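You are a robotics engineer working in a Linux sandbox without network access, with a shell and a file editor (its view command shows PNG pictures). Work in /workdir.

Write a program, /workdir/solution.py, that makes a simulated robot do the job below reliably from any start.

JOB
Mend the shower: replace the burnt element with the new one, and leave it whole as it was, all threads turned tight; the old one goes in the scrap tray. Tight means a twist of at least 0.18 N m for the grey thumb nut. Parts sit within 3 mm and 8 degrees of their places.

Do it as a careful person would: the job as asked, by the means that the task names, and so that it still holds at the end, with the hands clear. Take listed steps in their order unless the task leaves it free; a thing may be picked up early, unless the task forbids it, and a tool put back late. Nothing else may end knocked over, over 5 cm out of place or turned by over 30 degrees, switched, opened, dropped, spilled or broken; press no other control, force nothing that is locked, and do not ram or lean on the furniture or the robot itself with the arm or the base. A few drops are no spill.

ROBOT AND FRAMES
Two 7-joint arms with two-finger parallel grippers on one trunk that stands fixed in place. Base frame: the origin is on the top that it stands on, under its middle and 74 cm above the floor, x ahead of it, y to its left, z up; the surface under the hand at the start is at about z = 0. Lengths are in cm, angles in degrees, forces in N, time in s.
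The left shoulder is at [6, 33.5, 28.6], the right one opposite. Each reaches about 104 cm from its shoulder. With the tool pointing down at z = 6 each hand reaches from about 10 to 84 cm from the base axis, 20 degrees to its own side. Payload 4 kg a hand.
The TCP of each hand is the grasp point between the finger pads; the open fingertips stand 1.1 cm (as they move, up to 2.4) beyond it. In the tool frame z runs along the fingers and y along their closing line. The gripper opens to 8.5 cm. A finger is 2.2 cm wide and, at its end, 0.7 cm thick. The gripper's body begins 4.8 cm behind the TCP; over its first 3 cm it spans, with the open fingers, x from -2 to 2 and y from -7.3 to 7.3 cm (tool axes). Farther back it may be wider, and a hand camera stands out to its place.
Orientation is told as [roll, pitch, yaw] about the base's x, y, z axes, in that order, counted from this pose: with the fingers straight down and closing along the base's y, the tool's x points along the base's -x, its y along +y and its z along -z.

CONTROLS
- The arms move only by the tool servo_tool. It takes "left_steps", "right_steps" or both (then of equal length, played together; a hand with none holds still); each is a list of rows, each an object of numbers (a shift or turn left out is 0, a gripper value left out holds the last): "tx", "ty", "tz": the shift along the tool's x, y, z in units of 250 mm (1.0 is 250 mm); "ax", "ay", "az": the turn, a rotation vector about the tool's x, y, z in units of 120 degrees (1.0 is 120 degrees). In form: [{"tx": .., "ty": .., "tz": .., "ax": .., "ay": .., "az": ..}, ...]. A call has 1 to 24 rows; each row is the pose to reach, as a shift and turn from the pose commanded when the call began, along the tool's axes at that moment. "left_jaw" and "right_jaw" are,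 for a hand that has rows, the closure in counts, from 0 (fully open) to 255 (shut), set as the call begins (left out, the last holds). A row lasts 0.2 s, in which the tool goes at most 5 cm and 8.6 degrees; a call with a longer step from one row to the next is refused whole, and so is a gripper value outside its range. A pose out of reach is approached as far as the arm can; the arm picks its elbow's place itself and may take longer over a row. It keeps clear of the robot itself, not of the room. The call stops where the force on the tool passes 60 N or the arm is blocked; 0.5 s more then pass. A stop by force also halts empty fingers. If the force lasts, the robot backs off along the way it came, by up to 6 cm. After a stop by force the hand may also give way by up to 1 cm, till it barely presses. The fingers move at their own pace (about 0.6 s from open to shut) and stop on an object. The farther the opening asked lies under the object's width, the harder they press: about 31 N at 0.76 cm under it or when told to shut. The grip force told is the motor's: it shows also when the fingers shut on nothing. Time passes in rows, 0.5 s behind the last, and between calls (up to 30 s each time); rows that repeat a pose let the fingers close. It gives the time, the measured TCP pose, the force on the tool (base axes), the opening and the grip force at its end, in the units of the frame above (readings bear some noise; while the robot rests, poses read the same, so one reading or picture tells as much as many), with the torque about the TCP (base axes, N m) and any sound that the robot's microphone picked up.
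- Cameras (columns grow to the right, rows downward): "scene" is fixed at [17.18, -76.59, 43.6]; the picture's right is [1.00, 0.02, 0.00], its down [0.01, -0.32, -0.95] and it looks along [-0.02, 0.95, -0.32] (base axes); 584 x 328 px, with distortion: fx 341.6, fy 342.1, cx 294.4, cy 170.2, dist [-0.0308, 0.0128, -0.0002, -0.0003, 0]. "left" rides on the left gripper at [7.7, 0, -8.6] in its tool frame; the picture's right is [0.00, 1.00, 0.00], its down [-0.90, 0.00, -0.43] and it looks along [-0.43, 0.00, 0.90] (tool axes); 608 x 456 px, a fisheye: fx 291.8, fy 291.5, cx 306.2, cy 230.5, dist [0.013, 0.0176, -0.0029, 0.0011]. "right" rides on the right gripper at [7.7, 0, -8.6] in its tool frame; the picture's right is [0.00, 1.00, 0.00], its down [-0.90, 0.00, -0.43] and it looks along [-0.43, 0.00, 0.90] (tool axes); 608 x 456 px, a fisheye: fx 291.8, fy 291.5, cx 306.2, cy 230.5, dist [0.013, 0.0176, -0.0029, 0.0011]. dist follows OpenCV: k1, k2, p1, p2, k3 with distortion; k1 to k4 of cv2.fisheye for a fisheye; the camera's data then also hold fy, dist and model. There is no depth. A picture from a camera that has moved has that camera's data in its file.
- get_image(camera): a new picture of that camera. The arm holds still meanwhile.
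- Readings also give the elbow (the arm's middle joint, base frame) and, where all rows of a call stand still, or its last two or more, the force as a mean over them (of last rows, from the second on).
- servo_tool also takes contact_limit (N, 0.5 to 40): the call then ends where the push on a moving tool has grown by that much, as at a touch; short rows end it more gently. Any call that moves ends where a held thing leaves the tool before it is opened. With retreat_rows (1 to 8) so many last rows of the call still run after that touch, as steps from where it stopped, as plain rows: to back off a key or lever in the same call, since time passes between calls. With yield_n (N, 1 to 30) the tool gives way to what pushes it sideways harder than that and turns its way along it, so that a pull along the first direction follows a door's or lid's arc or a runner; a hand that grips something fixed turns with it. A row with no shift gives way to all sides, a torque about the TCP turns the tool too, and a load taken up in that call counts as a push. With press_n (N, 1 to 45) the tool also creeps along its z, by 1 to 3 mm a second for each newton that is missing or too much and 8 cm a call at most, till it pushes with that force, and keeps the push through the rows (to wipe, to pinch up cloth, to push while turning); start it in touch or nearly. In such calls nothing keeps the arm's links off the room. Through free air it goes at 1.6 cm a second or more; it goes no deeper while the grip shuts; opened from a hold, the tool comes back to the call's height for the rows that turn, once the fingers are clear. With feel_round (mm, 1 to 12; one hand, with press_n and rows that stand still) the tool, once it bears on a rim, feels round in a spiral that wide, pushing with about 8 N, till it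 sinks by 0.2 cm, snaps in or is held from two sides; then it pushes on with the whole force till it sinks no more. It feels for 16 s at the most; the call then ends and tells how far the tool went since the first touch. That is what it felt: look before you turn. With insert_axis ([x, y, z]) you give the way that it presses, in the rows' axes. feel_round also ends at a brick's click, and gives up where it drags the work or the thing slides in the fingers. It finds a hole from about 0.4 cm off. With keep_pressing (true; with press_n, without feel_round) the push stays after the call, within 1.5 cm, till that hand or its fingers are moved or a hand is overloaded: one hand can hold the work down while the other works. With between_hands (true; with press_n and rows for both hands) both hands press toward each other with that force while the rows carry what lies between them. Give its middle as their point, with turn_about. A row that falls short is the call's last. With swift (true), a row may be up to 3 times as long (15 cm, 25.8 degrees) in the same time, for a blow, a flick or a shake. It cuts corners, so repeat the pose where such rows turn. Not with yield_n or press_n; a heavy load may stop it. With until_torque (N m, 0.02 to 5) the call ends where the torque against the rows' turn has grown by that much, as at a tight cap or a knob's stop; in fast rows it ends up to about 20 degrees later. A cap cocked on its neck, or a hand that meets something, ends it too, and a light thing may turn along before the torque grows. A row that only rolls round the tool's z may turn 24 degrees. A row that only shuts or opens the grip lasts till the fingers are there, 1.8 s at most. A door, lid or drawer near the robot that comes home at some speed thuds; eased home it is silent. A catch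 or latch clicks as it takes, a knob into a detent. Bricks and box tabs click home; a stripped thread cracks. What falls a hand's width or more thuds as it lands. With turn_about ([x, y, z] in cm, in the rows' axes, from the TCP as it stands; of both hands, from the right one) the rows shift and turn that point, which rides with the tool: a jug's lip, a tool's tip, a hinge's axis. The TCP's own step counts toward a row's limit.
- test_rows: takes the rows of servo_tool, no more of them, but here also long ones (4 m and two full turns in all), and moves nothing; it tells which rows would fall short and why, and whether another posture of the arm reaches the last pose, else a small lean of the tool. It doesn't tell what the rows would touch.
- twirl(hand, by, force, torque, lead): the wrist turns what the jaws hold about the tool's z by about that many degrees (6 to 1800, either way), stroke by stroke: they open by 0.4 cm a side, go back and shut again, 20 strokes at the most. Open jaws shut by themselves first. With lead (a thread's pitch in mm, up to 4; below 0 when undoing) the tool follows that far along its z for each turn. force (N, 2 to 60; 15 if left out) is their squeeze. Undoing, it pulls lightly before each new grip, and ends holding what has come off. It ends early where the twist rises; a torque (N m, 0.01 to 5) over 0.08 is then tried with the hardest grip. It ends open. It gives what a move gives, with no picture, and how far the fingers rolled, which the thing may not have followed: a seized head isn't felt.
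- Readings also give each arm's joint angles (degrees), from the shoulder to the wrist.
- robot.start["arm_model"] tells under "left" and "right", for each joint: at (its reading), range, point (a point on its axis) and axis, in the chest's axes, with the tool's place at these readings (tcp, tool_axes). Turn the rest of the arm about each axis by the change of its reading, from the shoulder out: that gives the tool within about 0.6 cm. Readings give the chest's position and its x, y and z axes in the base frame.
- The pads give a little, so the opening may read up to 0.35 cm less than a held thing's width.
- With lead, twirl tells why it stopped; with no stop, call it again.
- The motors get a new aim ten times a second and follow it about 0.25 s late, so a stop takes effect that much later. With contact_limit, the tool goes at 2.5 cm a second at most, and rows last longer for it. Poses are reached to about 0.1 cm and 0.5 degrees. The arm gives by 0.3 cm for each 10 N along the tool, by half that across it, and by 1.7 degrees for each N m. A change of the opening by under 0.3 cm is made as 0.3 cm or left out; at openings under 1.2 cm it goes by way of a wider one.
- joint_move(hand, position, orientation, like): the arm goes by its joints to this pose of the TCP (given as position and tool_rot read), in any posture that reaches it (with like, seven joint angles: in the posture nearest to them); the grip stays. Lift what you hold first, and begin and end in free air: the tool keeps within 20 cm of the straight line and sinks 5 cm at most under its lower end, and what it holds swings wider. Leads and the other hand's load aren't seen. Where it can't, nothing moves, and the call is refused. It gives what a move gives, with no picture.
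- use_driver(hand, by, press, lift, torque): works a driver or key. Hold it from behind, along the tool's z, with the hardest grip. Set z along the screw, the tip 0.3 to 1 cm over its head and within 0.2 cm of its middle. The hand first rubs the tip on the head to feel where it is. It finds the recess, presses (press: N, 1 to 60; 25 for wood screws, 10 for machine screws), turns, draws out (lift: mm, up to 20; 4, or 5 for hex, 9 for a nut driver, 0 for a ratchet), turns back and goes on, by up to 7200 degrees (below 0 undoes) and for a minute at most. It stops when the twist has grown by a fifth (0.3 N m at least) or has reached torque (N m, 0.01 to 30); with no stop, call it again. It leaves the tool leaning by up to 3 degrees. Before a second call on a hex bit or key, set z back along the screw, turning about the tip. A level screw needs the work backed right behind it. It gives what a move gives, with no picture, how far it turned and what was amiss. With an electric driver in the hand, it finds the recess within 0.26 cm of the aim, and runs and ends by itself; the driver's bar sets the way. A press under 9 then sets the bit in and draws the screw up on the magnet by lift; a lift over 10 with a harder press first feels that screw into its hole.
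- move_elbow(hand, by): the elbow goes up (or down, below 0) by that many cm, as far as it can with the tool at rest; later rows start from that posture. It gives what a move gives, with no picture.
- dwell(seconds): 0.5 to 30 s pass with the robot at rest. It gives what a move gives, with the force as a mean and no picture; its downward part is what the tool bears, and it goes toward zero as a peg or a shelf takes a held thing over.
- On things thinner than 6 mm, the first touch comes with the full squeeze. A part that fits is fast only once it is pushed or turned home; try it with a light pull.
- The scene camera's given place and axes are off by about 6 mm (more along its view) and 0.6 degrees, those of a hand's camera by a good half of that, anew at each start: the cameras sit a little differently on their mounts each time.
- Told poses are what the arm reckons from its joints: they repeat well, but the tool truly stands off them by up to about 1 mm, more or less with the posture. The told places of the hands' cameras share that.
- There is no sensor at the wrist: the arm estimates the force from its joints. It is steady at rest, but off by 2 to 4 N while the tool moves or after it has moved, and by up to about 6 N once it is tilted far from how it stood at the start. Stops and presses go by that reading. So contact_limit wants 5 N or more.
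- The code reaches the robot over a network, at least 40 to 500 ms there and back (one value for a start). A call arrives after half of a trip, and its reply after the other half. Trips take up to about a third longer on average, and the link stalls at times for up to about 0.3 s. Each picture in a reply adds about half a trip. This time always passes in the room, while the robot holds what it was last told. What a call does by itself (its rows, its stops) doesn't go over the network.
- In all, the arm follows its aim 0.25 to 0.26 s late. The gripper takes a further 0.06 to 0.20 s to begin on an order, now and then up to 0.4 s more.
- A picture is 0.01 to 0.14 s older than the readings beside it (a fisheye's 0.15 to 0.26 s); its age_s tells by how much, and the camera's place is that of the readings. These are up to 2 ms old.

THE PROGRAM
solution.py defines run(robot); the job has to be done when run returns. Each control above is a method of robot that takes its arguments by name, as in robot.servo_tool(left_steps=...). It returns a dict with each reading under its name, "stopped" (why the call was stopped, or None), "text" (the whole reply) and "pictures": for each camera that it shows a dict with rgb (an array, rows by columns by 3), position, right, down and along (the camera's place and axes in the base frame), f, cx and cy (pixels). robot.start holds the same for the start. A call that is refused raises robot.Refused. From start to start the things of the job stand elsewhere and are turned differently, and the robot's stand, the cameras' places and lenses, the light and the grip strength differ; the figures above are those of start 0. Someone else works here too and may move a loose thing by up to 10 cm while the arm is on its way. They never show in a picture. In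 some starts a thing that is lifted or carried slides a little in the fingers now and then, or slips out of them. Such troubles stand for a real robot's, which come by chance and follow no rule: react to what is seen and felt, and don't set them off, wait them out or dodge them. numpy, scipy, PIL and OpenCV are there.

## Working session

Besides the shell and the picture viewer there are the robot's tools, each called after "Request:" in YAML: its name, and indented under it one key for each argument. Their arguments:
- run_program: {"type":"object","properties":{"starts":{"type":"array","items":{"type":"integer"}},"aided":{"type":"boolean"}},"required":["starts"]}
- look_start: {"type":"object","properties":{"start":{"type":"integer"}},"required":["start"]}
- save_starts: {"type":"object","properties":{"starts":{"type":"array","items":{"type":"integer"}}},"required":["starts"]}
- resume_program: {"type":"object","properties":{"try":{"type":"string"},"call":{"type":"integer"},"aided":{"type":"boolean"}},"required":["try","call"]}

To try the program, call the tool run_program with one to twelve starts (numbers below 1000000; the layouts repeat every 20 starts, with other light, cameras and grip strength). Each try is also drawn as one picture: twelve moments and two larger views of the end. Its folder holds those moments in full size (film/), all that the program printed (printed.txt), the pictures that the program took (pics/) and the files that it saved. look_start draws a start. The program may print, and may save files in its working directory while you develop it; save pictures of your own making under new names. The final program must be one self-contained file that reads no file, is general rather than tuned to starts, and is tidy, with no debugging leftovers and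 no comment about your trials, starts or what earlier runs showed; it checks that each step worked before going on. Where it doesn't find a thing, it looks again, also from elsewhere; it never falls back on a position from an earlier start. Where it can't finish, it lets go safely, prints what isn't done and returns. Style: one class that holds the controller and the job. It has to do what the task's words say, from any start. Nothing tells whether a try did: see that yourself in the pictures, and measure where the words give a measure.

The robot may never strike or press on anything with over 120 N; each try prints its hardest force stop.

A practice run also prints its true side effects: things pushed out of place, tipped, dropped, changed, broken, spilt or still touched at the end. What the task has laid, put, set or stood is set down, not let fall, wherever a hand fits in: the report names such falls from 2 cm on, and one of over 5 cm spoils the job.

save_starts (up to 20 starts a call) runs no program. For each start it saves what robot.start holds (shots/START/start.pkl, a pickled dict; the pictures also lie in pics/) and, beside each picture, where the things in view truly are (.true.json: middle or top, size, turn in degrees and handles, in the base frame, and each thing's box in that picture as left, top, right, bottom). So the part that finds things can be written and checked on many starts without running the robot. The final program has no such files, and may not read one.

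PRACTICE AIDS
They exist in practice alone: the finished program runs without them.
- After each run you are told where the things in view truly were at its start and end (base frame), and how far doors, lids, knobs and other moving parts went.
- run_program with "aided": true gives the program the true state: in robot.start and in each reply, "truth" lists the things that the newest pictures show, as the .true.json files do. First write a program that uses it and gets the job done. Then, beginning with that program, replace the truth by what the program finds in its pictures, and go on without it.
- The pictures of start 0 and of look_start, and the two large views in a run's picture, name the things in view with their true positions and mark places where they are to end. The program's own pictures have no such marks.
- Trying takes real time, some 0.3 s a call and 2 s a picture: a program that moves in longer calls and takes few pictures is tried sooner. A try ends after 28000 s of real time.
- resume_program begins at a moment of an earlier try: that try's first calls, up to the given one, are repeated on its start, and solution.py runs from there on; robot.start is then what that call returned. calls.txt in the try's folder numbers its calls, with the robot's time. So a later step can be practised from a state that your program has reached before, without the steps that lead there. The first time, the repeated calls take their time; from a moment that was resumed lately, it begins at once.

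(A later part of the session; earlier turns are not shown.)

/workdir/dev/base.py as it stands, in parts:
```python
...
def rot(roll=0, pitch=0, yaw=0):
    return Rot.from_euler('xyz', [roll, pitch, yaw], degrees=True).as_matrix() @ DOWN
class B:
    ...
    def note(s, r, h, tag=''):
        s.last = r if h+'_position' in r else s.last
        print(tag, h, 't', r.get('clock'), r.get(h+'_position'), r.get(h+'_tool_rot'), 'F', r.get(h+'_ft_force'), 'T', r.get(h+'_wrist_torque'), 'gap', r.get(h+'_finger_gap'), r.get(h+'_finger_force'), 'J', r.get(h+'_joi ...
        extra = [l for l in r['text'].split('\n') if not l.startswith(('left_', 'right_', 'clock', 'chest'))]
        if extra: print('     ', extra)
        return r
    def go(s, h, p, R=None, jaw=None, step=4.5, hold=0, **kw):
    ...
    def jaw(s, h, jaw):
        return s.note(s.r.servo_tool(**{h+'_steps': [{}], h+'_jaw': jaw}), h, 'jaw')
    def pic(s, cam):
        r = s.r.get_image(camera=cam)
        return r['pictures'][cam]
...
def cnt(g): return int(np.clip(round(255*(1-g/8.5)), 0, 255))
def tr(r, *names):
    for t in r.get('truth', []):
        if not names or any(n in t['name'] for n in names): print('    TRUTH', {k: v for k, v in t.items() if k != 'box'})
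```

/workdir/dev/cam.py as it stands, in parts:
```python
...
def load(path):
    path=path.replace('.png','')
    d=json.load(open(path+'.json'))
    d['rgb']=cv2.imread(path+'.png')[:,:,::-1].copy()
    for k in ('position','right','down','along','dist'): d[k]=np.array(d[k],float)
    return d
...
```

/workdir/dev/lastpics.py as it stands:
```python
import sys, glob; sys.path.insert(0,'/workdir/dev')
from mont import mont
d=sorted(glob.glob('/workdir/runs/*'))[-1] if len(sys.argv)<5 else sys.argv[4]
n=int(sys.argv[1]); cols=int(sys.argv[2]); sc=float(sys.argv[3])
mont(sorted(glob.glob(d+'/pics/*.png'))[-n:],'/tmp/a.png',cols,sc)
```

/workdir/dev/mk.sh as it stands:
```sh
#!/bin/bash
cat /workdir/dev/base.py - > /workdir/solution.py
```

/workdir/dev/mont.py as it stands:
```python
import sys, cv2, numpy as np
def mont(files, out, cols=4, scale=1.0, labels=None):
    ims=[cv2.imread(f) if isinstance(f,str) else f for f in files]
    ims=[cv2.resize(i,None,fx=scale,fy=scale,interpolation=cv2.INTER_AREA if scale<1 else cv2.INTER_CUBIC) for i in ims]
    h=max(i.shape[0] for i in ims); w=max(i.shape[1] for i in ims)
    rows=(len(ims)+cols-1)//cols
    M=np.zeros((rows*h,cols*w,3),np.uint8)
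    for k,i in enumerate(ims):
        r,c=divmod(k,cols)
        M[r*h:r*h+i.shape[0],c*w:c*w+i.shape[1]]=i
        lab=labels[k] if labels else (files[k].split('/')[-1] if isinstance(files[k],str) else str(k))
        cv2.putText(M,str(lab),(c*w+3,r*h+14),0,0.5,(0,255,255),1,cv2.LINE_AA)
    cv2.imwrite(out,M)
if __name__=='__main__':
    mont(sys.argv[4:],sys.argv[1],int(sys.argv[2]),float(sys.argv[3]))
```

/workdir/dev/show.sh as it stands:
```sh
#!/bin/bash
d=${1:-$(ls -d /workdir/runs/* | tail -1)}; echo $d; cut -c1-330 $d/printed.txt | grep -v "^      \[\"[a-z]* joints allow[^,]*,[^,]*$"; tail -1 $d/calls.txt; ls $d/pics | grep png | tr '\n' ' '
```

View /tmp/a.png

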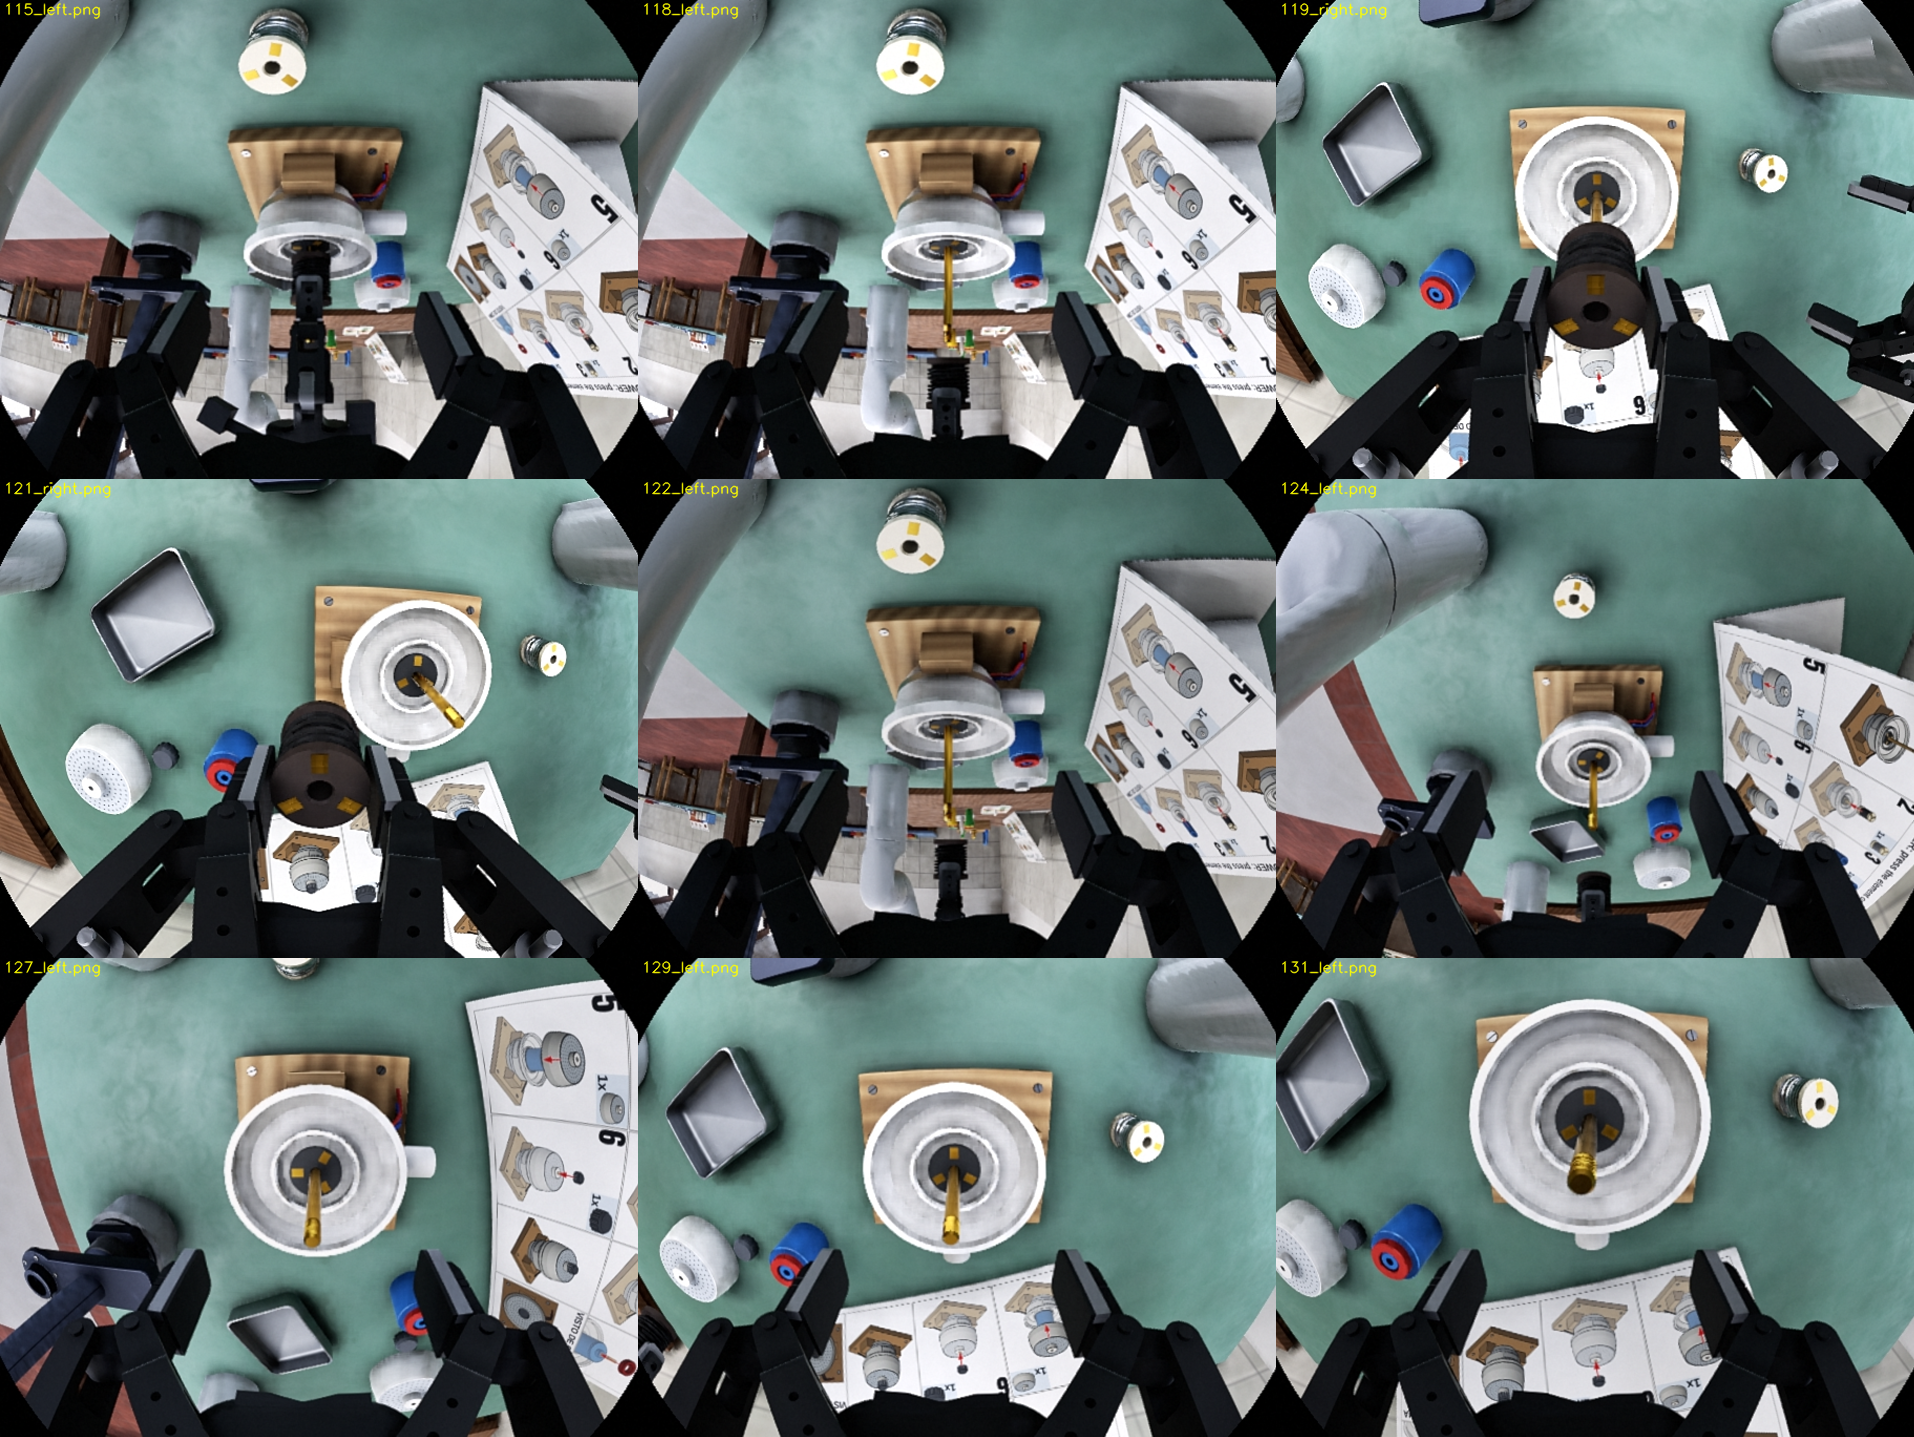

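```bash
cd /workdir; dev/mk.sh <<'E'
def run(robot):
    b = B(robot); h='right'
    if 'right_position' not in robot.start: b.last = robot.dwell(seconds=0.5)
    b.go('left', [26,10,30], rot(0,0,0))
    b.go('left', [36,35,33], rot(0,0,0))
    b.go('left', [30,62,33], rot(0,0,0)); b.pic('left')
    b.go(h, [24,-52,23], rot(0,0,0)) if False else None
    b.go(h, [36,-45,23], rot(0,0,0)); b.pic(h)
    b.go(h, [36,-45,6.5])
    r=b.go(h, [36,-45,3.5], step=0.3, contact_limit=5)
    b.jaw(h, cnt(5.5)); 
    b.go(h, [36,-45,26])
    b.go(h, [30,-5,26])
    b.go(h, [19.8,27.4,26])
    for yaw in (0,60,120):
        b.go(h, [19.8,27.4,8.5], rot(0,0,yaw)); b.pic(h)
    b.go(h, [19.8,27.4,8.5], rot(0,0,-16)); b.pic(h)
    b.go(h, [19.8,27.4,4.8], step=1,hold=2)
    b.jaw(h,255); tr(robot.get_image(camera=h),'new')
    b.go(h, [19.8,27.4,24])
    b.go(h, [21.5,10,24], rot(0,0,0)); tr(robot.get_image(camera=h),'new')
    b.pic('scene')
E
```

```text
(no output)
```

Request:
resume_program:
  try: "007_start0"
  call: 109
  aided: true

```text
start 0: the program ran to its end; ended at 446 s after 27 calls; force stops 0; side effects: none; picture: runs/008_start0/film.png
truly, at the start (base frame, cm): shower rose middle [21.5, 10.0, 12.4], turned -90.0 degrees; new element middle [19.8, 27.4, 2.2], turned 166.0 degrees; grey thumb nut middle [21.5, 10.0, 16.5], turned -90.0 degrees; scrap top [16.6, -15.6, 0.4], turned -66.0 degrees; leaflet middle [50.2, 6.9, 13.3], turned -74.0 degrees
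truly, at the end (base frame, cm): blue heating chamber middle [33.1, -8.0, 3.1], turned -90.0 degrees; red sealing ring middle [33.1, -8.0, 5.9], turned -90.0 degrees; shower rose middle [36.1, -27.9, 3.2], turned -90.0 degrees; new element middle [19.8, 27.4, 2.2], turned 166.0 degrees; grey thumb nut middle [34.0, -18.0, 1.0], turned 87.0 degrees; burnt element middle [36.1, -45.0, 2.2], turned -90.0 degrees; scrap top [16.6, -15.6, 0.4], turned -66.0 degrees; leaflet middle [50.2, 6.9, 13.3], turned -74.0 degrees; scrap tray middle [16.6, -15.6, 1.5], turned -66.0 degrees
right hand out of reach, approached as far as the arm can: row 1 (row 1: the arm would meet the other arm; short by 2.4 cm and 7.0 degrees)', "right joints allow a turn about the tool's z of: [0.0, -100.0]"]
go right t 435.6 [21.38, 22.25, 19.48] [0.2, 0.2, 44.7] F [-0.7, 1.0, -2.7] T [-0.01, 0.07, 0.11] gap 5.48 0.1 J [46.6, 59.3, -73.0, 66.0, 55.0, 88.6, 117.2] stop None
      ['right hand out of reach, approached as far as the arm can: row 6 (row 6: the arm would meet the other arm; short by 0.6 cm and 3.0 degrees)', "right joints allow a turn about the tool's z of: [80.0, -20.0]"]
go right t 437.4 [21.38, 22.25, 19.49] [0.2, 0.2, 44.6] F [-0.6, 1.0, -2.6] T [-0.01, 0.07, 0.1] gap 5.48 0.1 J [46.6, 59.3, -72.9, 66.0, 55.0, 88.6, 117.2] stop None
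      ['right hand out of reach, approached as far as the arm can: row 1 (row 1: the arm would meet the other arm; short by 1.5 cm and 8.0 degrees)', "right joints allow a turn about the tool's z of: [80.0, -20.0]"]
go right t 439.2 [21.38, 22.25, 19.49] [0.2, 0.2, 44.6] F [-0.7, 1.0, -2.7] T [-0.01, 0.06, 0.1] gap 5.48 0.0 J [46.6, 59.3, -72.9, 66.0, 55.0, 88.6, 117.2] stop None
      ['right hand out of reach, approached as far as the arm can: row 1 (row 1: the arm would meet the other arm; short by 1.0 cm and 0.0 degrees)', "right joints allow a turn about the tool's z of: [80.0, -20.0]"]
jaw right t 440.9 [21.38, 22.25, 19.48] [0.2, 0.2, 44.6] F [-0.6, 0.9, -2.6] T [0.0, 0.08, 0.09] gap 0.0 24.3 J [46.6, 59.3, -72.9, 66.0, 55.0, 88.6, 117.2] stop None
      ["right joints allow a turn about the tool's z of: [80.0, -20.0]"]
    TRUTH {'name': 'new element', 'centre': [19.8, 27.4, 2.2], 'size': [3.8, 3.8, 4.4], 'yaw': 166.0, 'tilt': 0, 'foot_top_z': [0.0, 4.4]}
go right t 442.7 [21.38, 22.25, 19.48] [0.2, 0.2, 44.6] F [-0.8, 1.0, -2.6] T [0.0, 0.05, 0.1] gap 0.0 24.2 J [46.6, 59.3, -72.9, 66.0, 55.0, 88.6, 117.2] stop None
      ['right hand out of reach, approached as far as the arm can: row 1 (row 1: the arm would meet the other arm; short by 3.5 cm and 0.0 degrees)', "right joints allow a turn about the tool's z of: [80.0, -20.0]"]
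go right t 444.7 [21.49, 10.03, 24.02] [-0.1, -0.4, -0.5] F [1.1, 1.6, -1.3] T [-0.13, 0.33, 0.22] gap 0.0 24.4 J [30.8, 42.4, -72.6, 87.9, 41.2, 80.1, 73.1] stop None
      ["right joints allow a turn about the tool's z of: [290.0, -120.0]"]
    TRUTH {'name': 'new element', 'centre': [19.8, 27.4, 2.2], 'size': [3.8, 3.8, 4.4], 'yaw': 166.0, 'tilt': 0, 'foot_top_z': [0.0, 4.4]}
```

```bash
cd /workdir; dev/show.sh | grep -v "leaflet\|scrap" | tail -12; python3 dev/lastpics.py 9 3 1.05
```

```text
go right t 437.4 [21.38, 22.25, 19.49] [0.2, 0.2, 44.6] F [-0.6, 1.0, -2.6] T [-0.01, 0.07, 0.1] gap 5.48 0.1 J [46.6, 59.3, -72.9, 66.0, 55.0, 88.6, 117.2] stop None
      ['right hand out of reach, approached as far as the arm can: row 1 (row 1: the arm would meet the other arm; short by 1.5 cm and 8.0 degrees)', "right joints allow a turn about the tool's z of: [80.0, -20.0]"]
go right t 439.2 [21.38, 22.25, 19.49] [0.2, 0.2, 44.6] F [-0.7, 1.0, -2.7] T [-0.01, 0.06, 0.1] gap 5.48 0.0 J [46.6, 59.3, -72.9, 66.0, 55.0, 88.6, 117.2] stop None
      ['right hand out of reach, approached as far as the arm can: row 1 (row 1: the arm would meet the other arm; short by 1.0 cm and 0.0 degrees)', "right joints allow a turn about the tool's z of: [80.0, -20.0]"]
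jaw right t 440.9 [21.38, 22.25, 19.48] [0.2, 0.2, 44.6] F [-0.6, 0.9, -2.6] T [0.0, 0.08, 0.09] gap 0.0 24.3 J [46.6, 59.3, -72.9, 66.0, 55.0, 88.6, 117.2] stop None
    TRUTH {'name': 'new element', 'centre': [19.8, 27.4, 2.2], 'size': [3.8, 3.8, 4.4], 'yaw': 166.0, 'tilt': 0, 'foot_top_z': [0.0, 4.4]}
go right t 442.7 [21.38, 22.25, 19.48] [0.2, 0.2, 44.6] F [-0.8, 1.0, -2.6] T [0.0, 0.05, 0.1] gap 0.0 24.2 J [46.6, 59.3, -72.9, 66.0, 55.0, 88.6, 117.2] stop None
      ['right hand out of reach, approached as far as the arm can: row 1 (row 1: the arm would meet the other arm; short by 3.5 cm and 0.0 degrees)', "right joints allow a turn about the tool's z of: [80.0, -20.0]"]
go right t 444.7 [21.49, 10.03, 24.02] [-0.1, -0.4, -0.5] F [1.1, 1.6, -1.3] T [-0.13, 0.33, 0.22] gap 0.0 24.4 J [30.8, 42.4, -72.6, 87.9, 41.2, 80.1, 73.1] stop None
    TRUTH {'name': 'new element', 'centre': [19.8, 27.4, 2.2], 'size': [3.8, 3.8, 4.4], 'yaw': 166.0, 'tilt': 0, 'foot_top_z': [0.0, 4.4]}
136 445.8 s get_image
136_left.png 138_right.png 147_right.png 149_right.png 151_right.png 153_right.png 156_right.png 159_right.png 160_scene.png 
```

View /tmp/a.png

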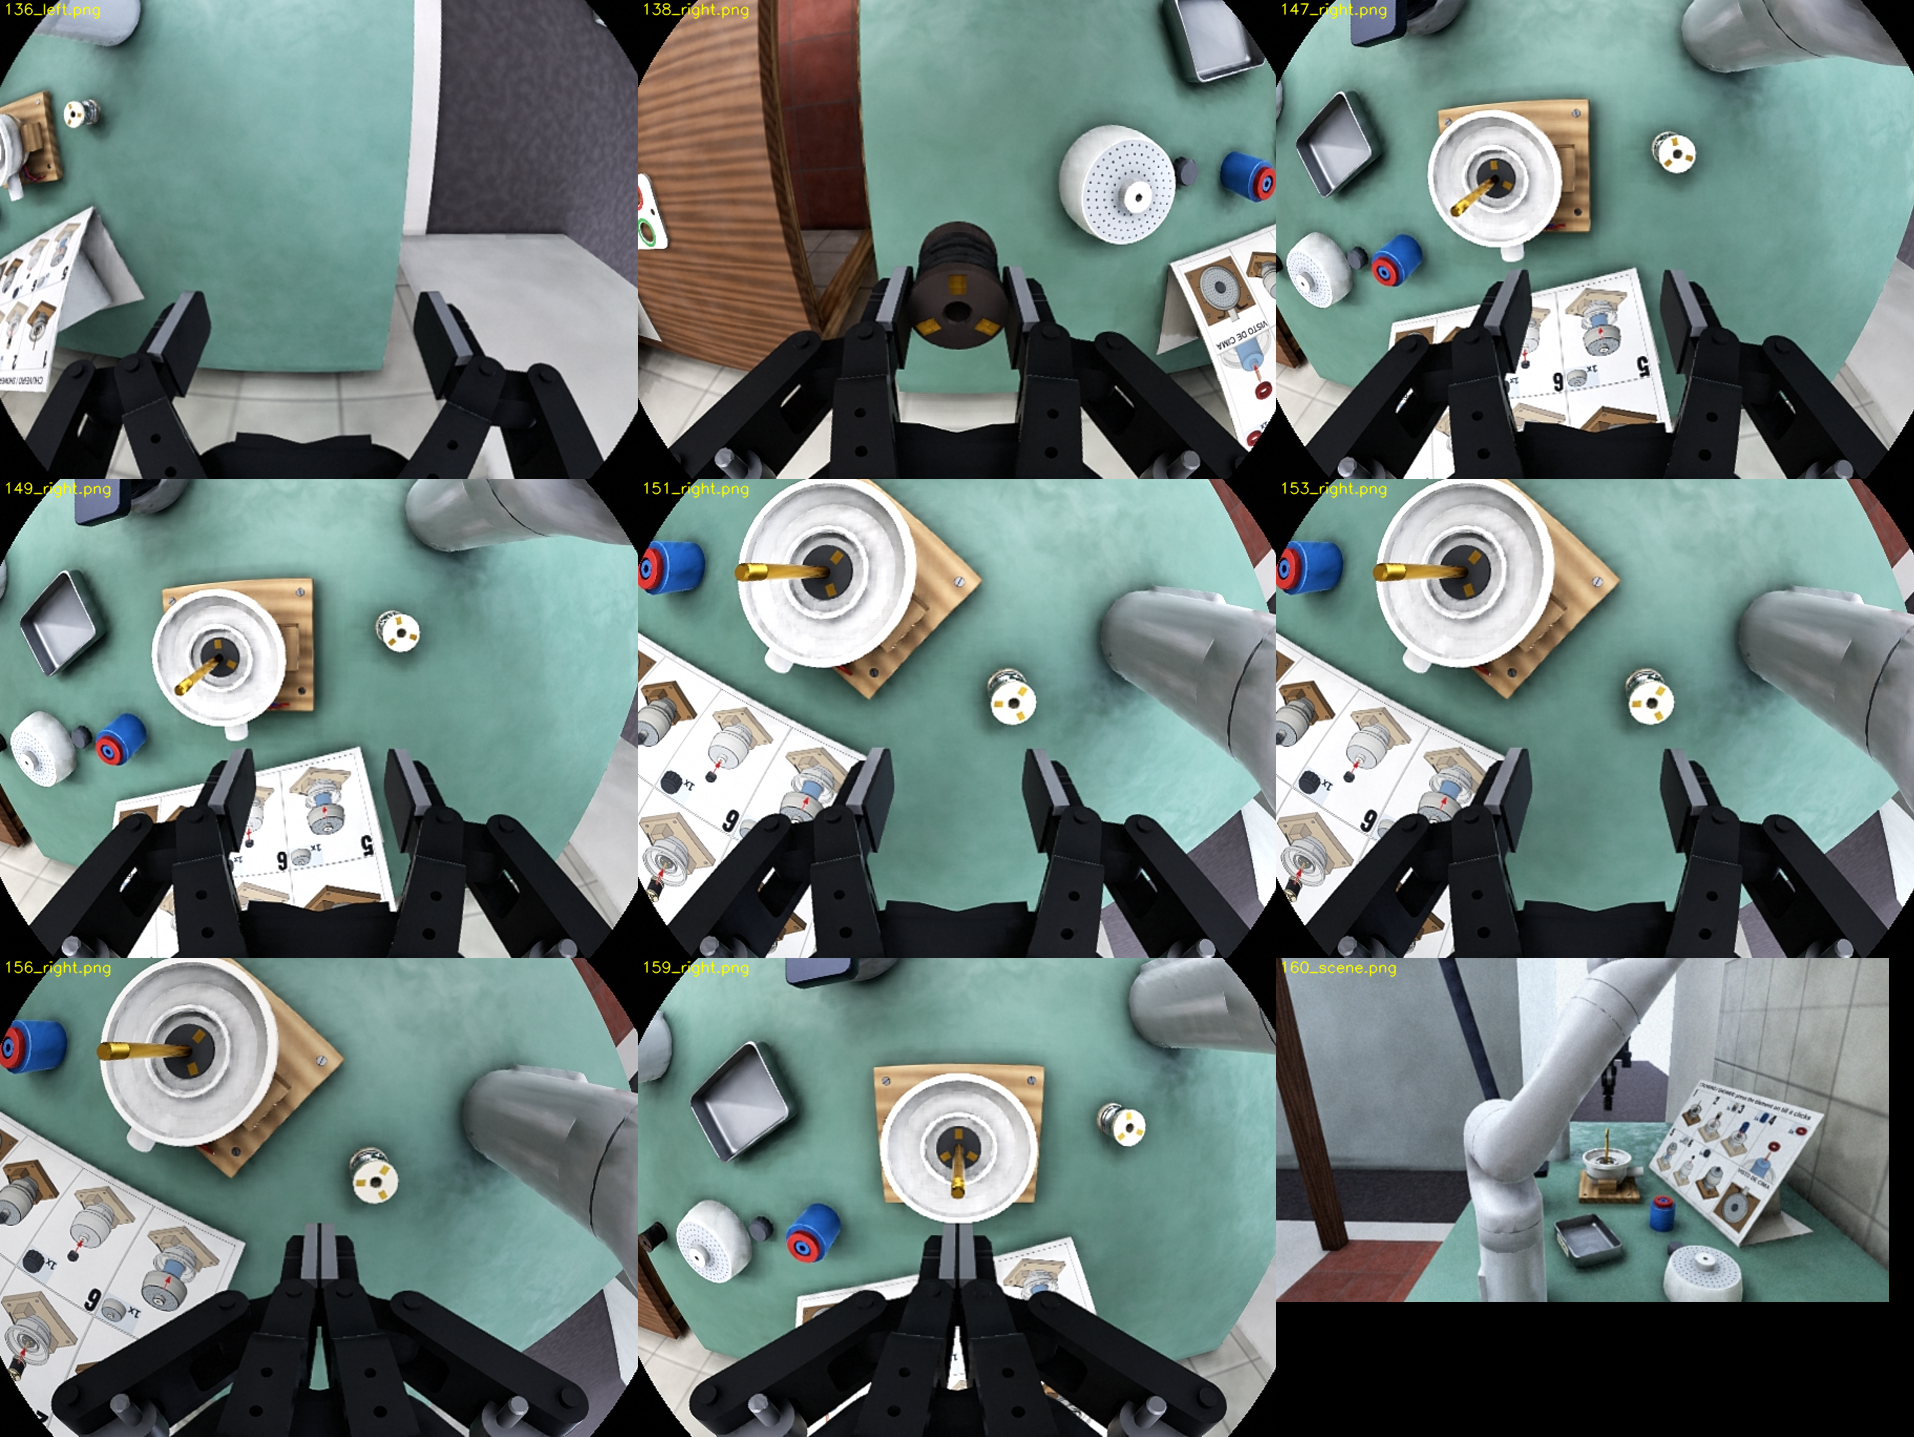

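```bash
cd /workdir; dev/show.sh | head -22 | cut -c1-250
```

```text
/workdir/runs/008_start0
go left t 404.5 [25.98, 10.04, 30.04] [-0.2, 0.0, 0.1] F [-2.4, -0.5, -2.1] T [-0.02, -0.42, 0.06] gap 8.52 0.0 J [-70.7, -45.2, -63.3, 106.0, -39.8, 96.5, -169.2] stop None
go left t 407.7 [36.03, 34.89, 33.08] [0.1, -0.3, 0.0] F [-0.9, 0.2, 0.7] T [-0.14, -0.22, 0.14] gap 8.52 0.1 J [-108.7, -23.0, -75.1, 101.7, -22.4, 84.6, -143.1] stop None
go left t 411.2 [30.1, 61.78, 33.01] [0.7, -0.1, -0.1] F [-2.1, -3.6, 0.0] T [0.39, -0.34, -0.01] gap 8.52 0.1 J [-175.4, -33.8, -84.6, 91.2, -33.7, 91.3, -89.4] stop None
go right t 414.7 [35.97, -44.98, 22.97] [0.1, 0.0, 0.1] F [0.0, 1.9, -0.4] T [-0.22, 0.08, -0.05] gap 3.8 31.0 J [-78.9, 21.8, -73.6, 112.5, 23.4, 63.1, 175.4] stop None
go right t 417.8 [35.93, -45.1, 6.47] [0.0, 0.0, 0.1] F [0.2, -1.5, -2.3] T [0.07, 0.23, 0.16] gap 3.8 30.3 J [-61.7, 41.8, -56.9, 126.9, 56.0, 42.4, 145.3] stop None
go right t 420.2 [35.96, -45.03, 4.85] [0.0, 0.0, 0.1] F [-1.0, 2.2, -1.2] T [-0.12, -0.1, 0.31] gap 3.8 30.6 J [-59.4, 43.5, -53.9, 127.6, 59.5, 40.1, 142.3] stop stopped in row 7 (right hand): the force on the tool changed by as much as was asked; 
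      ["right joints allow a turn about the tool's z of: [360.0, -40.0]", "stopped in row 7 (right hand): the force on the tool changed by as much as was asked; the commanded pose now lies on the row's line, as far along as the tool got"]
jaw right t 421.7 [35.97, -45.04, 4.85] [0.1, 0.0, 0.1] F [-0.5, 2.0, -1.5] T [-0.16, -0.1, 0.3] gap 5.48 0.0 J [-59.4, 43.5, -53.9, 127.6, 59.5, 40.1, 142.4] stop None
go right t 423.7 [36.12, -44.98, 26.07] [0.0, -0.3, 0.1] F [-0.2, -0.2, -1.1] T [0.02, -0.08, 0.02] gap 5.48 0.1 J [-83.6, 34.5, -94.4, 108.5, 35.5, 77.0, 159.5] stop None
go right t 426.6 [29.99, -4.94, 26.06] [-0.1, 0.0, 0.1] F [0.8, 0.7, -3.5] T [-0.25, 0.08, 0.32] gap 5.48 0.1 J [0.6, 24.2, -67.8, 101.4, 23.8, 70.7, 105.3] stop None
go right t 428.9 [22.37, 19.33, 26.1] [0.1, 0.1, 0.1] F [-0.3, -0.2, -1.5] T [0.1, 0.05, 0.04] gap 5.48 0.1 J [48.4, 44.1, -53.0, 65.3, 33.8, 85.4, 85.0] stop None
      ['right hand out of reach, approached as far as the arm can: row 7 (row 7: the arm would meet the other arm; short by 4.2 cm and 0.0 degrees)', "right joints allow a turn about the tool's z of: [0.0, -100.0]"]
go right t 430.1 [22.41, 19.27, 25.99] [0.2, 0.1, 0.1] F [-0.6, 1.3, -2.1] T [0.03, -0.05, 0.09] gap 5.48 0.0 J [48.2, 44.0, -53.0, 65.6, 33.8, 85.0, 84.9] stop None
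      ['right hand out of reach, approached as far as the arm can: row 1 (row 1: the arm would meet the other arm; short by 3.8 cm and 0.0 degrees)', "right joints allow a turn about the tool's z of: [0.0, -100.0]"]
go right t 431.9 [22.41, 19.28, 25.99] [0.2, 0.1, 0.1] F [-0.7, 1.4, -2.0] T [0.02, -0.07, 0.1] gap 5.48 0.0 J [48.2, 44.0, -53.0, 65.6, 33.8, 85.0, 84.9] stop None
      ['right hand out of reach, approached as far as the arm can: row 1 (row 1: the arm would meet the other arm; short by 2.4 cm and 7.0 degrees)', "right joints allow a turn about the tool's z of: [0.0, -100.0]"]
go right t 435.6 [21.38, 22.25, 19.48] [0.2, 0.2, 44.7] F [-0.7, 1.0, -2.7] T [-0.01, 0.07, 0.11] gap 5.48 0.1 J [46.6, 59.3, -73.0, 66.0, 55.0, 88.6, 117.2] stop None
      ['right hand out of reach, approached as far as the arm can: row 6 (row 6: the arm would meet the other arm; short by 0.6 cm and 3.0 degrees)', "right joints allow a turn about the tool's z of: [80.0, -20.0]"]
go right t 437.4 [21.38, 22.25, 19.49] [0.2, 0.2, 44.6] F [-0.6, 1.0, -2.6] T [-0.01, 0.07, 0.1] gap 5.48 0.1 J [46.6, 59.3, -72.9, 66.0, 55.0, 88.6, 117.2] stop None
      ['right hand out of reach, approached as far as the arm can: row 1 (row 1: the arm would meet the other arm; short by 1.5 cm and 8.0 degrees)', "right joints allow a turn about the tool's z of: [80.0, -20.0]"]
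go right t 439.2 [21.38, 22.25, 19.49] [0.2, 0.2, 44.6] F [-0.7, 1.0, -2.7] T [-0.01, 0.06, 0.1] gap 5.48 0.0 J [46.6, 59.3, -72.9, 66.0, 55.0, 88.6, 117.2] stop None
```

View /workdir/runs/008_start0/film.png

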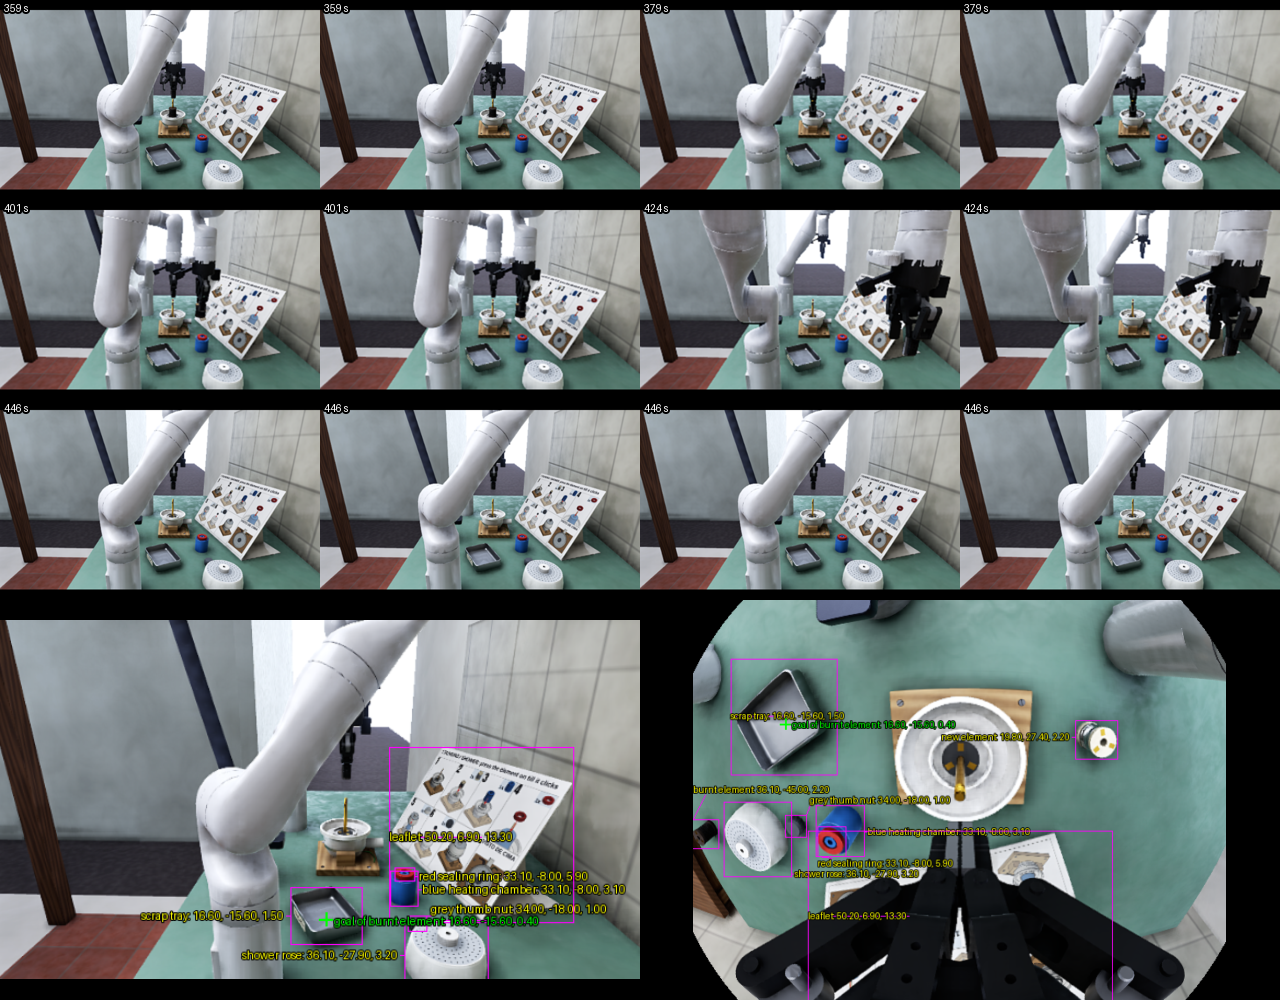

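```bash
cd /workdir; cat > dev/kin.py <<'E'
import numpy as np, pickle
from scipy.spatial.transform import Rotation as Rot
class Arm:
    def __init__(s, m, chest):
        s.at=np.array(m['at']); s.pt=np.array(m['point'])+chest; s.ax=np.array(m['axis']); s.ax/=np.linalg.norm(s.ax,axis=1)[:,None]
        s.tcp=np.array(m['tcp'])+chest; s.R=np.array(m['tool_axes']).T; s.rng=np.array(m['range'])
    def fk(s,q):
        R=np.eye(3); t=np.zeros(3); pts=[]; axs=[]
        for i in range(7):
            pts.append(R@s.pt[i]+t); axs.append(R@s.ax[i])
            Q=Rot.from_rotvec(s.ax[i]*np.radians(q[i]-s.at[i])).as_matrix()
            t=t+R@(s.pt[i]-Q@s.pt[i]); R=R@Q
        return R@s.tcp+t, R@s.R, np.array(pts), np.array(axs)
E
python3 - <<'E'
import sys; sys.path.insert(0,'dev')
from kin import *
np.set_printoptions(precision=2, suppress=True, linewidth=200)
st=pickle.load(open('shots/0/start.pkl','rb'))
ch=np.array(st['chest position'])
for h,qs in (('right',[[62.2, 25.2, -11.2, 91.5, 5.1, 63.8, 105.6],[-61.7, 41.8, -56.9, 126.9, 56.0, 42.4, 145.3],[0]*7,[0,0,0,90,0,90,0],[30,0,0,90,0,90,0],[0,0,0,90,0,90,30]]),('left',[[-175.4, -33.8, -84.6, 91.2, -33.7, 91.3, -89.4],[0]*7,[0,0,0,90,0,90,0],[30,0,0,90,0,90,0],[0,0,0,90,0,90,30]])):
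    A=Arm(st['arm_model'][h],ch)
    for q in qs:
        p,R,pts,axs=A.fk(q)
        print(h,q,p,Rot.from_matrix(R@np.diag([-1,1,-1])).as_euler('xyz',degrees=True))
        if not any(q): print(pts,axs)
for s in range(20):
    st=pickle.load(open(f'shots/{s}/start.pkl','rb')); print(s,st['left_joint angles'],st['right_joint angles'], [ (round(v['f'],1),round(v['cx'],1),round(v['cy'],1),v['rgb'].shape[:2]) for k,v in st['pictures'].items() if k=='right'])
E
```

```text
right [62.2, 25.2, -11.2, 91.5, 5.1, 63.8, 105.6] [21.52  9.96 21.96] [0.06 0.15 0.22]
right [-61.7, 41.8, -56.9, 126.9, 56.0, 42.4, 145.3] [ 35.94 -45.16   6.51] [-0.05 -0.02  0.01]
right [0, 0, 0, 0, 0, 0, 0] [  5.99 -32.86 133.05] [-180.     -0.     -0.01]
[[  6.01 -32.99  15.76]
 [  6.   -33.53  28.59]
 [  6.01 -34.16  49.63]
 [  6.01 -33.52  70.67]
 [  6.01 -32.88  91.51]
 [  6.01 -32.87 102.1 ]
 [  6.   -32.85 118.85]] [[ 0.  0.  1.]
 [ 0.  1.  0.]
 [-0. -0. -1.]
 [ 0.  1.  0.]
 [ 0.  0. -1.]
 [ 0.  1. -0.]
 [ 0.  0. -1.]]
right [0, 0, 0, 90, 0, 90, 0] [ 37.45 -32.86  39.73] [   0.01    0.   -180.  ]
right [30, 0, 0, 90, 0, 90, 0] [ 33.17 -17.16  39.73] [   0.01    0.   -150.  ]
right [0, 0, 0, 90, 0, 90, 30] [ 37.45 -32.86  39.73] [   0.01   -0.   -150.  ]
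left [-175.4, -33.8, -84.6, 91.2, -33.7, 91.3, -89.4] [30.08 61.78 33.01] [ 0.7  -0.05 -0.06]
left [0, 0, 0, 0, 0, 0, 0] [  6.03  32.89 133.04] [179.99   0.01  -0.01]
[[  6.01  33.01  15.76]
 [  6.01  33.55  28.59]
 [  6.01  34.19  49.63]
 [  6.01  33.54  70.67]
 [  6.02  32.91  91.51]
 [  6.02  32.9  102.1 ]
 [  6.02  32.88 118.84]] [[ 0.  0. -1.]
 [ 0.  1.  0.]
 [ 0. -0.  1.]
 [ 0.  1. -0.]
 [ 0.  0.  1.]
 [ 0.  1. -0.]
 [ 0.  0.  1.]]
left [0, 0, 0, 90, 0, 90, 0] [37.43 32.88 39.73] [  0.    -0.01 179.99]
left [30, 0, 0, 90, 0, 90, 0] [33.16 17.18 39.73] [  0.    -0.01 149.99]
left [0, 0, 0, 90, 0, 90, 30] [37.44 32.88 39.73] [  0.01  -0.   149.99]
0 [-1.8, 6.6, 15.3, 76.5, -1.8, 97.0, -163.3] [35.7, 27.1, -3.5, 61.1, 1.6, 91.8, 141.2] [(291.8, 306.2, 230.5, (456, 608))]
1 [-63.4, 27.8, -106.1, 94.9, 26.7, 93.1, 136.9] [39.8, 13.4, -0.3, 65.9, 0.1, 100.7, 139.8] [(291.8, 306.2, 230.5, (456, 608))]
2 [28.5, -2.6, 1.4, 90.2, 0.1, 92.5, 152.9] [20.0, 23.0, -19.6, 74.7, 7.6, 83.6, 141.0] [(291.8, 306.2, 230.5, (456, 608))]
3 [27.2, 8.0, -10.5, 78.9, 1.5, 93.2, 142.6] [29.4, -1.7, 1.6, 87.3, 0.1, 94.5, 152.2] [(291.8, 306.2, 230.5, (456, 608))]
4 [15.5, 2.5, -16.4, 83.9, 0.7, 93.7, 148.2] [-19.1, 17.7, -56.4, 82.6, 14.6, 87.4, 143.3] [(291.8, 306.2, 230.5, (456, 608))]
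5 [12.3, 3.8, -21.3, 80.8, 1.3, 95.8, 146.8] [30.8, 0.2, 2.0, 79.3, -0.1, 100.4, 151.1] [(291.8, 306.2, 230.5, (456, 608))]
6 [22.0, 23.2, -18.4, 66.7, 7.1, 91.1, 141.1] [121.0, -31.5, 70.3, 93.9, 29.7, 96.7, 130.0] [(291.8, 306.2, 230.5, (456, 608))]
7 [33.3, 10.7, -6.4, 75.4, 1.2, 94.0, 140.6] [-38.3, 19.5, -77.2, 86.1, 19.2, 89.3, 141.7] [(291.8, 306.2, 230.5, (456, 608))]
8 [118.1, -23.5, 90.8, 81.9, 23.7, 97.1, 155.8] [23.4, 11.0, -18.1, 83.5, 3.4, 86.1, 138.6] [(291.8, 306.2, 230.5, (456, 608))]
9 [26.2, -1.5, -1.8, 91.7, -0.1, 89.7, 152.1] [21.5, 10.5, -19.5, 85.5, 3.5, 84.5, 139.0] [(291.8, 306.2, 230.5, (456, 608))]
10 [14.8, 6.4, -22.0, 80.7, 2.4, 93.5, 143.4] [32.0, 0.4, 2.8, 79.5, -0.1, 100.0, 150.7] [(291.8, 306.2, 230.5, (456, 608))]
11 [49.8, 24.7, 3.5, 46.4, -1.5, 108.9, 132.9] [0.5, 6.8, 32.5, 87.6, -3.6, 86.7, -148.0] [(291.8, 306.2, 230.5, (456, 608))]
12 [117.7, -30.3, 71.1, 97.8, 28.6, 92.5, 132.1] [19.3, 9.0, -20.2, 85.2, 3.1, 86.3, 140.5] [(291.8, 306.2, 230.5, (456, 608))]
13 [100.9, -18.0, 54.2, 92.7, 14.6, 97.8, 134.1] [45.3, 19.5, -0.1, 78.4, 0.0, 82.1, 134.6] [(291.8, 306.2, 230.5, (456, 608))]
14 [44.4, 16.6, 3.3, 59.2, -0.8, 104.2, 138.5] [-46.8, 22.6, -87.9, 88.9, 22.6, 90.2, 139.1] [(291.8, 306.2, 230.5, (456, 608))]
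15 [29.9, 6.5, -5.0, 72.5, 0.6, 101.0, 145.2] [31.1, 6.4, -4.0, 77.9, 0.5, 95.8, 144.9] [(291.8, 306.2, 230.5, (456, 608))]
16 [26.3, -1.4, -1.8, 89.5, 0.0, 91.9, 152.0] [40.3, 12.5, 0.2, 76.6, 0.0, 90.9, 140.0] [(291.8, 306.2, 230.5, (456, 608))]
17 [-67.7, 26.0, -110.3, 87.3, 24.8, 101.1, 140.4] [41.7, 14.8, -0.2, 70.5, 0.0, 94.7, 138.2] [(291.8, 306.2, 230.5, (456, 608))]
18 [102.7, -28.4, 74.1, 87.4, 27.7, 99.8, 154.5] [35.3, 31.4, -11.4, 54.9, 5.9, 94.1, 135.3] [(291.8, 306.2, 230.5, (456, 608))]
19 [16.1, 8.6, -23.6, 80.9, 3.5, 91.1, 140.5] [13.0, 8.1, -25.9, 87.2, 3.6, 85.5, 141.0] [(291.8, 306.2, 230.5, (456, 608))]
```

```bash
cd /workdir; cat >> dev/base.py <<'E'
def planar(h, p, yaw):
    sg = 1 if h == 'right' else -1
    d = np.array(p[:2], float) - [6, -33*sg]
    az = np.degrees(np.arctan2(d[1], d[0])); r = np.linalg.norm(d); z = p[2] + 30.95 - 28.59
    L = np.hypot(r, z); a, c = 42.08, 31.43
    j4 = np.degrees(np.arccos(np.clip((L*L-a*a-c*c)/(2*a*c), -1, 1)))
    j2 = np.degrees(np.arctan2(r, z) - np.arctan2(c*np.sin(np.radians(j4)), a+c*np.cos(np.radians(j4))))
    j7 = (sg*(yaw-az)+360) % 360 - 180
    return [float(v) for v in (sg*az, j2, 0, j4, 0, 180-j2-j4, j7)]
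def jm(s, h, p, yaw, roll=0, pitch=0):
    q = planar(h, p, yaw)
    try:
        return s.note(s.r.joint_move(hand=h, position=[float(v) for v in p], orientation=[roll, pitch, float(yaw)], like=q), h, 'jm %s' % np.round(q))
    except s.r.Refused as e:
        print('REFUSED', h, p, yaw, np.round(q), e)
B.jm = jm
E
dev/mk.sh <<'E'
def run(robot):
    b = B(robot); h='right'
    if 'right_position' not in robot.start: b.last = robot.dwell(seconds=0.5)
    b.jm('left', [17,62,40], 180)
    b.jaw(h,cnt(5.5))
    b.jm(h, [19.8,27.4,24], 0); b.pic(h)
    for yaw in (-60,-120,-16):
        b.go(h, [19.8,27.4,8.5], rot(0,0,yaw)); b.pic(h)
    b.go(h, [19.8,27.4,4.8], step=1,hold=2)
    b.jaw(h,255); tr(robot.get_image(camera=h),'new')
    b.go(h, [19.8,27.4,24])
    b.jm(h, [21.5,10,24], 0); tr(robot.get_image(camera=h),'new')
    b.jm('left', [32,38,30], -105, 0,0); b.go('left',[32,40,30],rot(0,-50,-105)); b.pic('left')
    b.pic('scene')
E
```

```text
(no output)
```

Request:
resume_program:
  try: "008_start0"
  call: 134
  aided: true

```text
start 0: the program ran to its end; ended at 487 s after 20 calls; force stops 0; side effects: none; picture: runs/009_start0/film.png
truly, at the start (base frame, cm): shower rose middle [21.5, 10.0, 12.4], turned -90.0 degrees; new element middle [19.8, 27.4, 2.2], turned 166.0 degrees; grey thumb nut middle [21.5, 10.0, 16.5], turned -90.0 degrees; scrap top [16.6, -15.6, 0.4], turned -66.0 degrees; leaflet middle [50.2, 6.9, 13.3], turned -74.0 degrees
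truly, at the end (base frame, cm): blue heating chamber middle [33.1, -8.0, 3.1], turned -90.0 degrees; red sealing ring middle [33.1, -8.0, 5.9], turned -90.0 degrees; shower rose middle [36.1, -27.9, 3.2], turned -90.0 degrees; new element middle [19.8, 27.4, 2.2], turned 166.0 degrees; grey thumb nut middle [34.0, -18.0, 1.0], turned 87.0 degrees; burnt element middle [36.1, -45.0, 2.2], turned -90.0 degrees; scrap top [16.6, -15.6, 0.4], turned -66.0 degrees; leaflet middle [50.2, 6.9, 13.3], turned -74.0 degrees; scrap tray middle [16.6, -15.6, 1.5], turned -66.0 degrees
0, -5.1] F [0.8, 0.4, -1.2] T [0.06, 0.23, 0.08] gap 5.52 0.1 J [76.7, 46.7, -0.7, 50.4, 0.5, 82.7, 97.7] stop None
      ['right hand out of reach, approached as far as the arm can: row 1 (row 1: the arm would meet the other arm; short by 0.9 cm and 8.0 degrees)', "right joints allow a turn about the tool's z of: [0.0, -90.0]"]
go right t 465.9 [19.85, 27.35, 22.65] [0.2, 0.0, -5.1] F [0.8, 0.4, -1.2] T [0.06, 0.24, 0.08] gap 5.52 0.0 J [76.7, 46.7, -0.7, 50.4, 0.5, 82.7, 97.7] stop None
      ['right hand out of reach, approached as far as the arm can: row 1 (row 1: the arm would meet the other arm; short by 3.5 cm and 3.0 degrees)', "right joints allow a turn about the tool's z of: [0.0, -90.0]"]
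go right t 467.7 [19.84, 27.35, 22.65] [0.2, 0.0, -5.1] F [0.7, 0.3, -1.2] T [0.06, 0.22, 0.08] gap 5.52 0.2 J [76.7, 46.7, -0.7, 50.4, 0.5, 82.7, 97.7] stop None
      ['right hand out of reach, approached as far as the arm can: row 1 (row 1: the arm would meet the other arm; short by 1.0 cm and 0.0 degrees)', "right joints allow a turn about the tool's z of: [0.0, -90.0]"]
jaw right t 469.5 [19.85, 27.35, 22.65] [0.2, 0.0, -5.1] F [0.9, 0.4, -1.2] T [0.06, 0.24, 0.07] gap 0.0 24.9 J [76.7, 46.7, -0.7, 50.4, 0.5, 82.7, 97.7] stop None
      ["right joints allow a turn about the tool's z of: [0.0, -90.0]"]
    TRUTH {'name': 'new element', 'centre': [19.8, 27.4, 2.2], 'size': [3.8, 3.8, 4.4], 'yaw': 166.0, 'tilt': 0, 'foot_top_z': [0.0, 4.4]}
go right t 472.0 [19.72, 27.52, 24.05] [0.2, 0.0, -5.1] F [-0.1, -1.3, -2.3] T [0.21, 0.08, 0.21] gap 0.0 25.2 J [76.8, 46.7, -0.8, 47.8, 0.6, 85.3, 97.5] stop None
      ["right joints allow a turn about the tool's z of: [290.0, -90.0]"]
jm [ 70.  23.   0.  89.   0.  67. 110.] right t 474.9 [21.5, 10.01, 24.07] [0.3, -0.2, -0.2] F [0.3, 0.5, -2.4] T [-0.01, 0.24, 0.09] gap 0.0 24.7 J [68.5, 23.3, -2.3, 89.6, 1.1, 66.8, 108.8] stop None
    TRUTH {'name': 'new element', 'centre': [19.8, 27.4, 2.2], 'size': [3.8, 3.8, 4.4], 'yaw': 166.0, 'tilt': 0, 'foot_top_z': [0.0, 4.4]}
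jm [-11.  -5.   0. 112.   0.  72. -64.] left t 483.4 [32.04, 37.98, 29.97] [-0.2, 0.0, -105.0] F [-1.3, -1.8, -1.1] T [0.23, -0.24, -0.03] gap 8.52 0.1 J [-13.6, -4.5, -2.4, 112.2, -0.1, 72.4, -63.7] stop None
go left t 485.8 [32.03, 40.06, 30.04] [0.7, -49.8, -105.5] F [-1.4, -1.0, -1.2] T [-0.2, -0.41, 0.51] gap 8.52 0.1 J [-32.9, 24.4, 14.6, 98.7, -26.8, 103.9, -21.4] stop None
      ["left joints allow a turn about the tool's z of: [320.0, -170.0]"]
```

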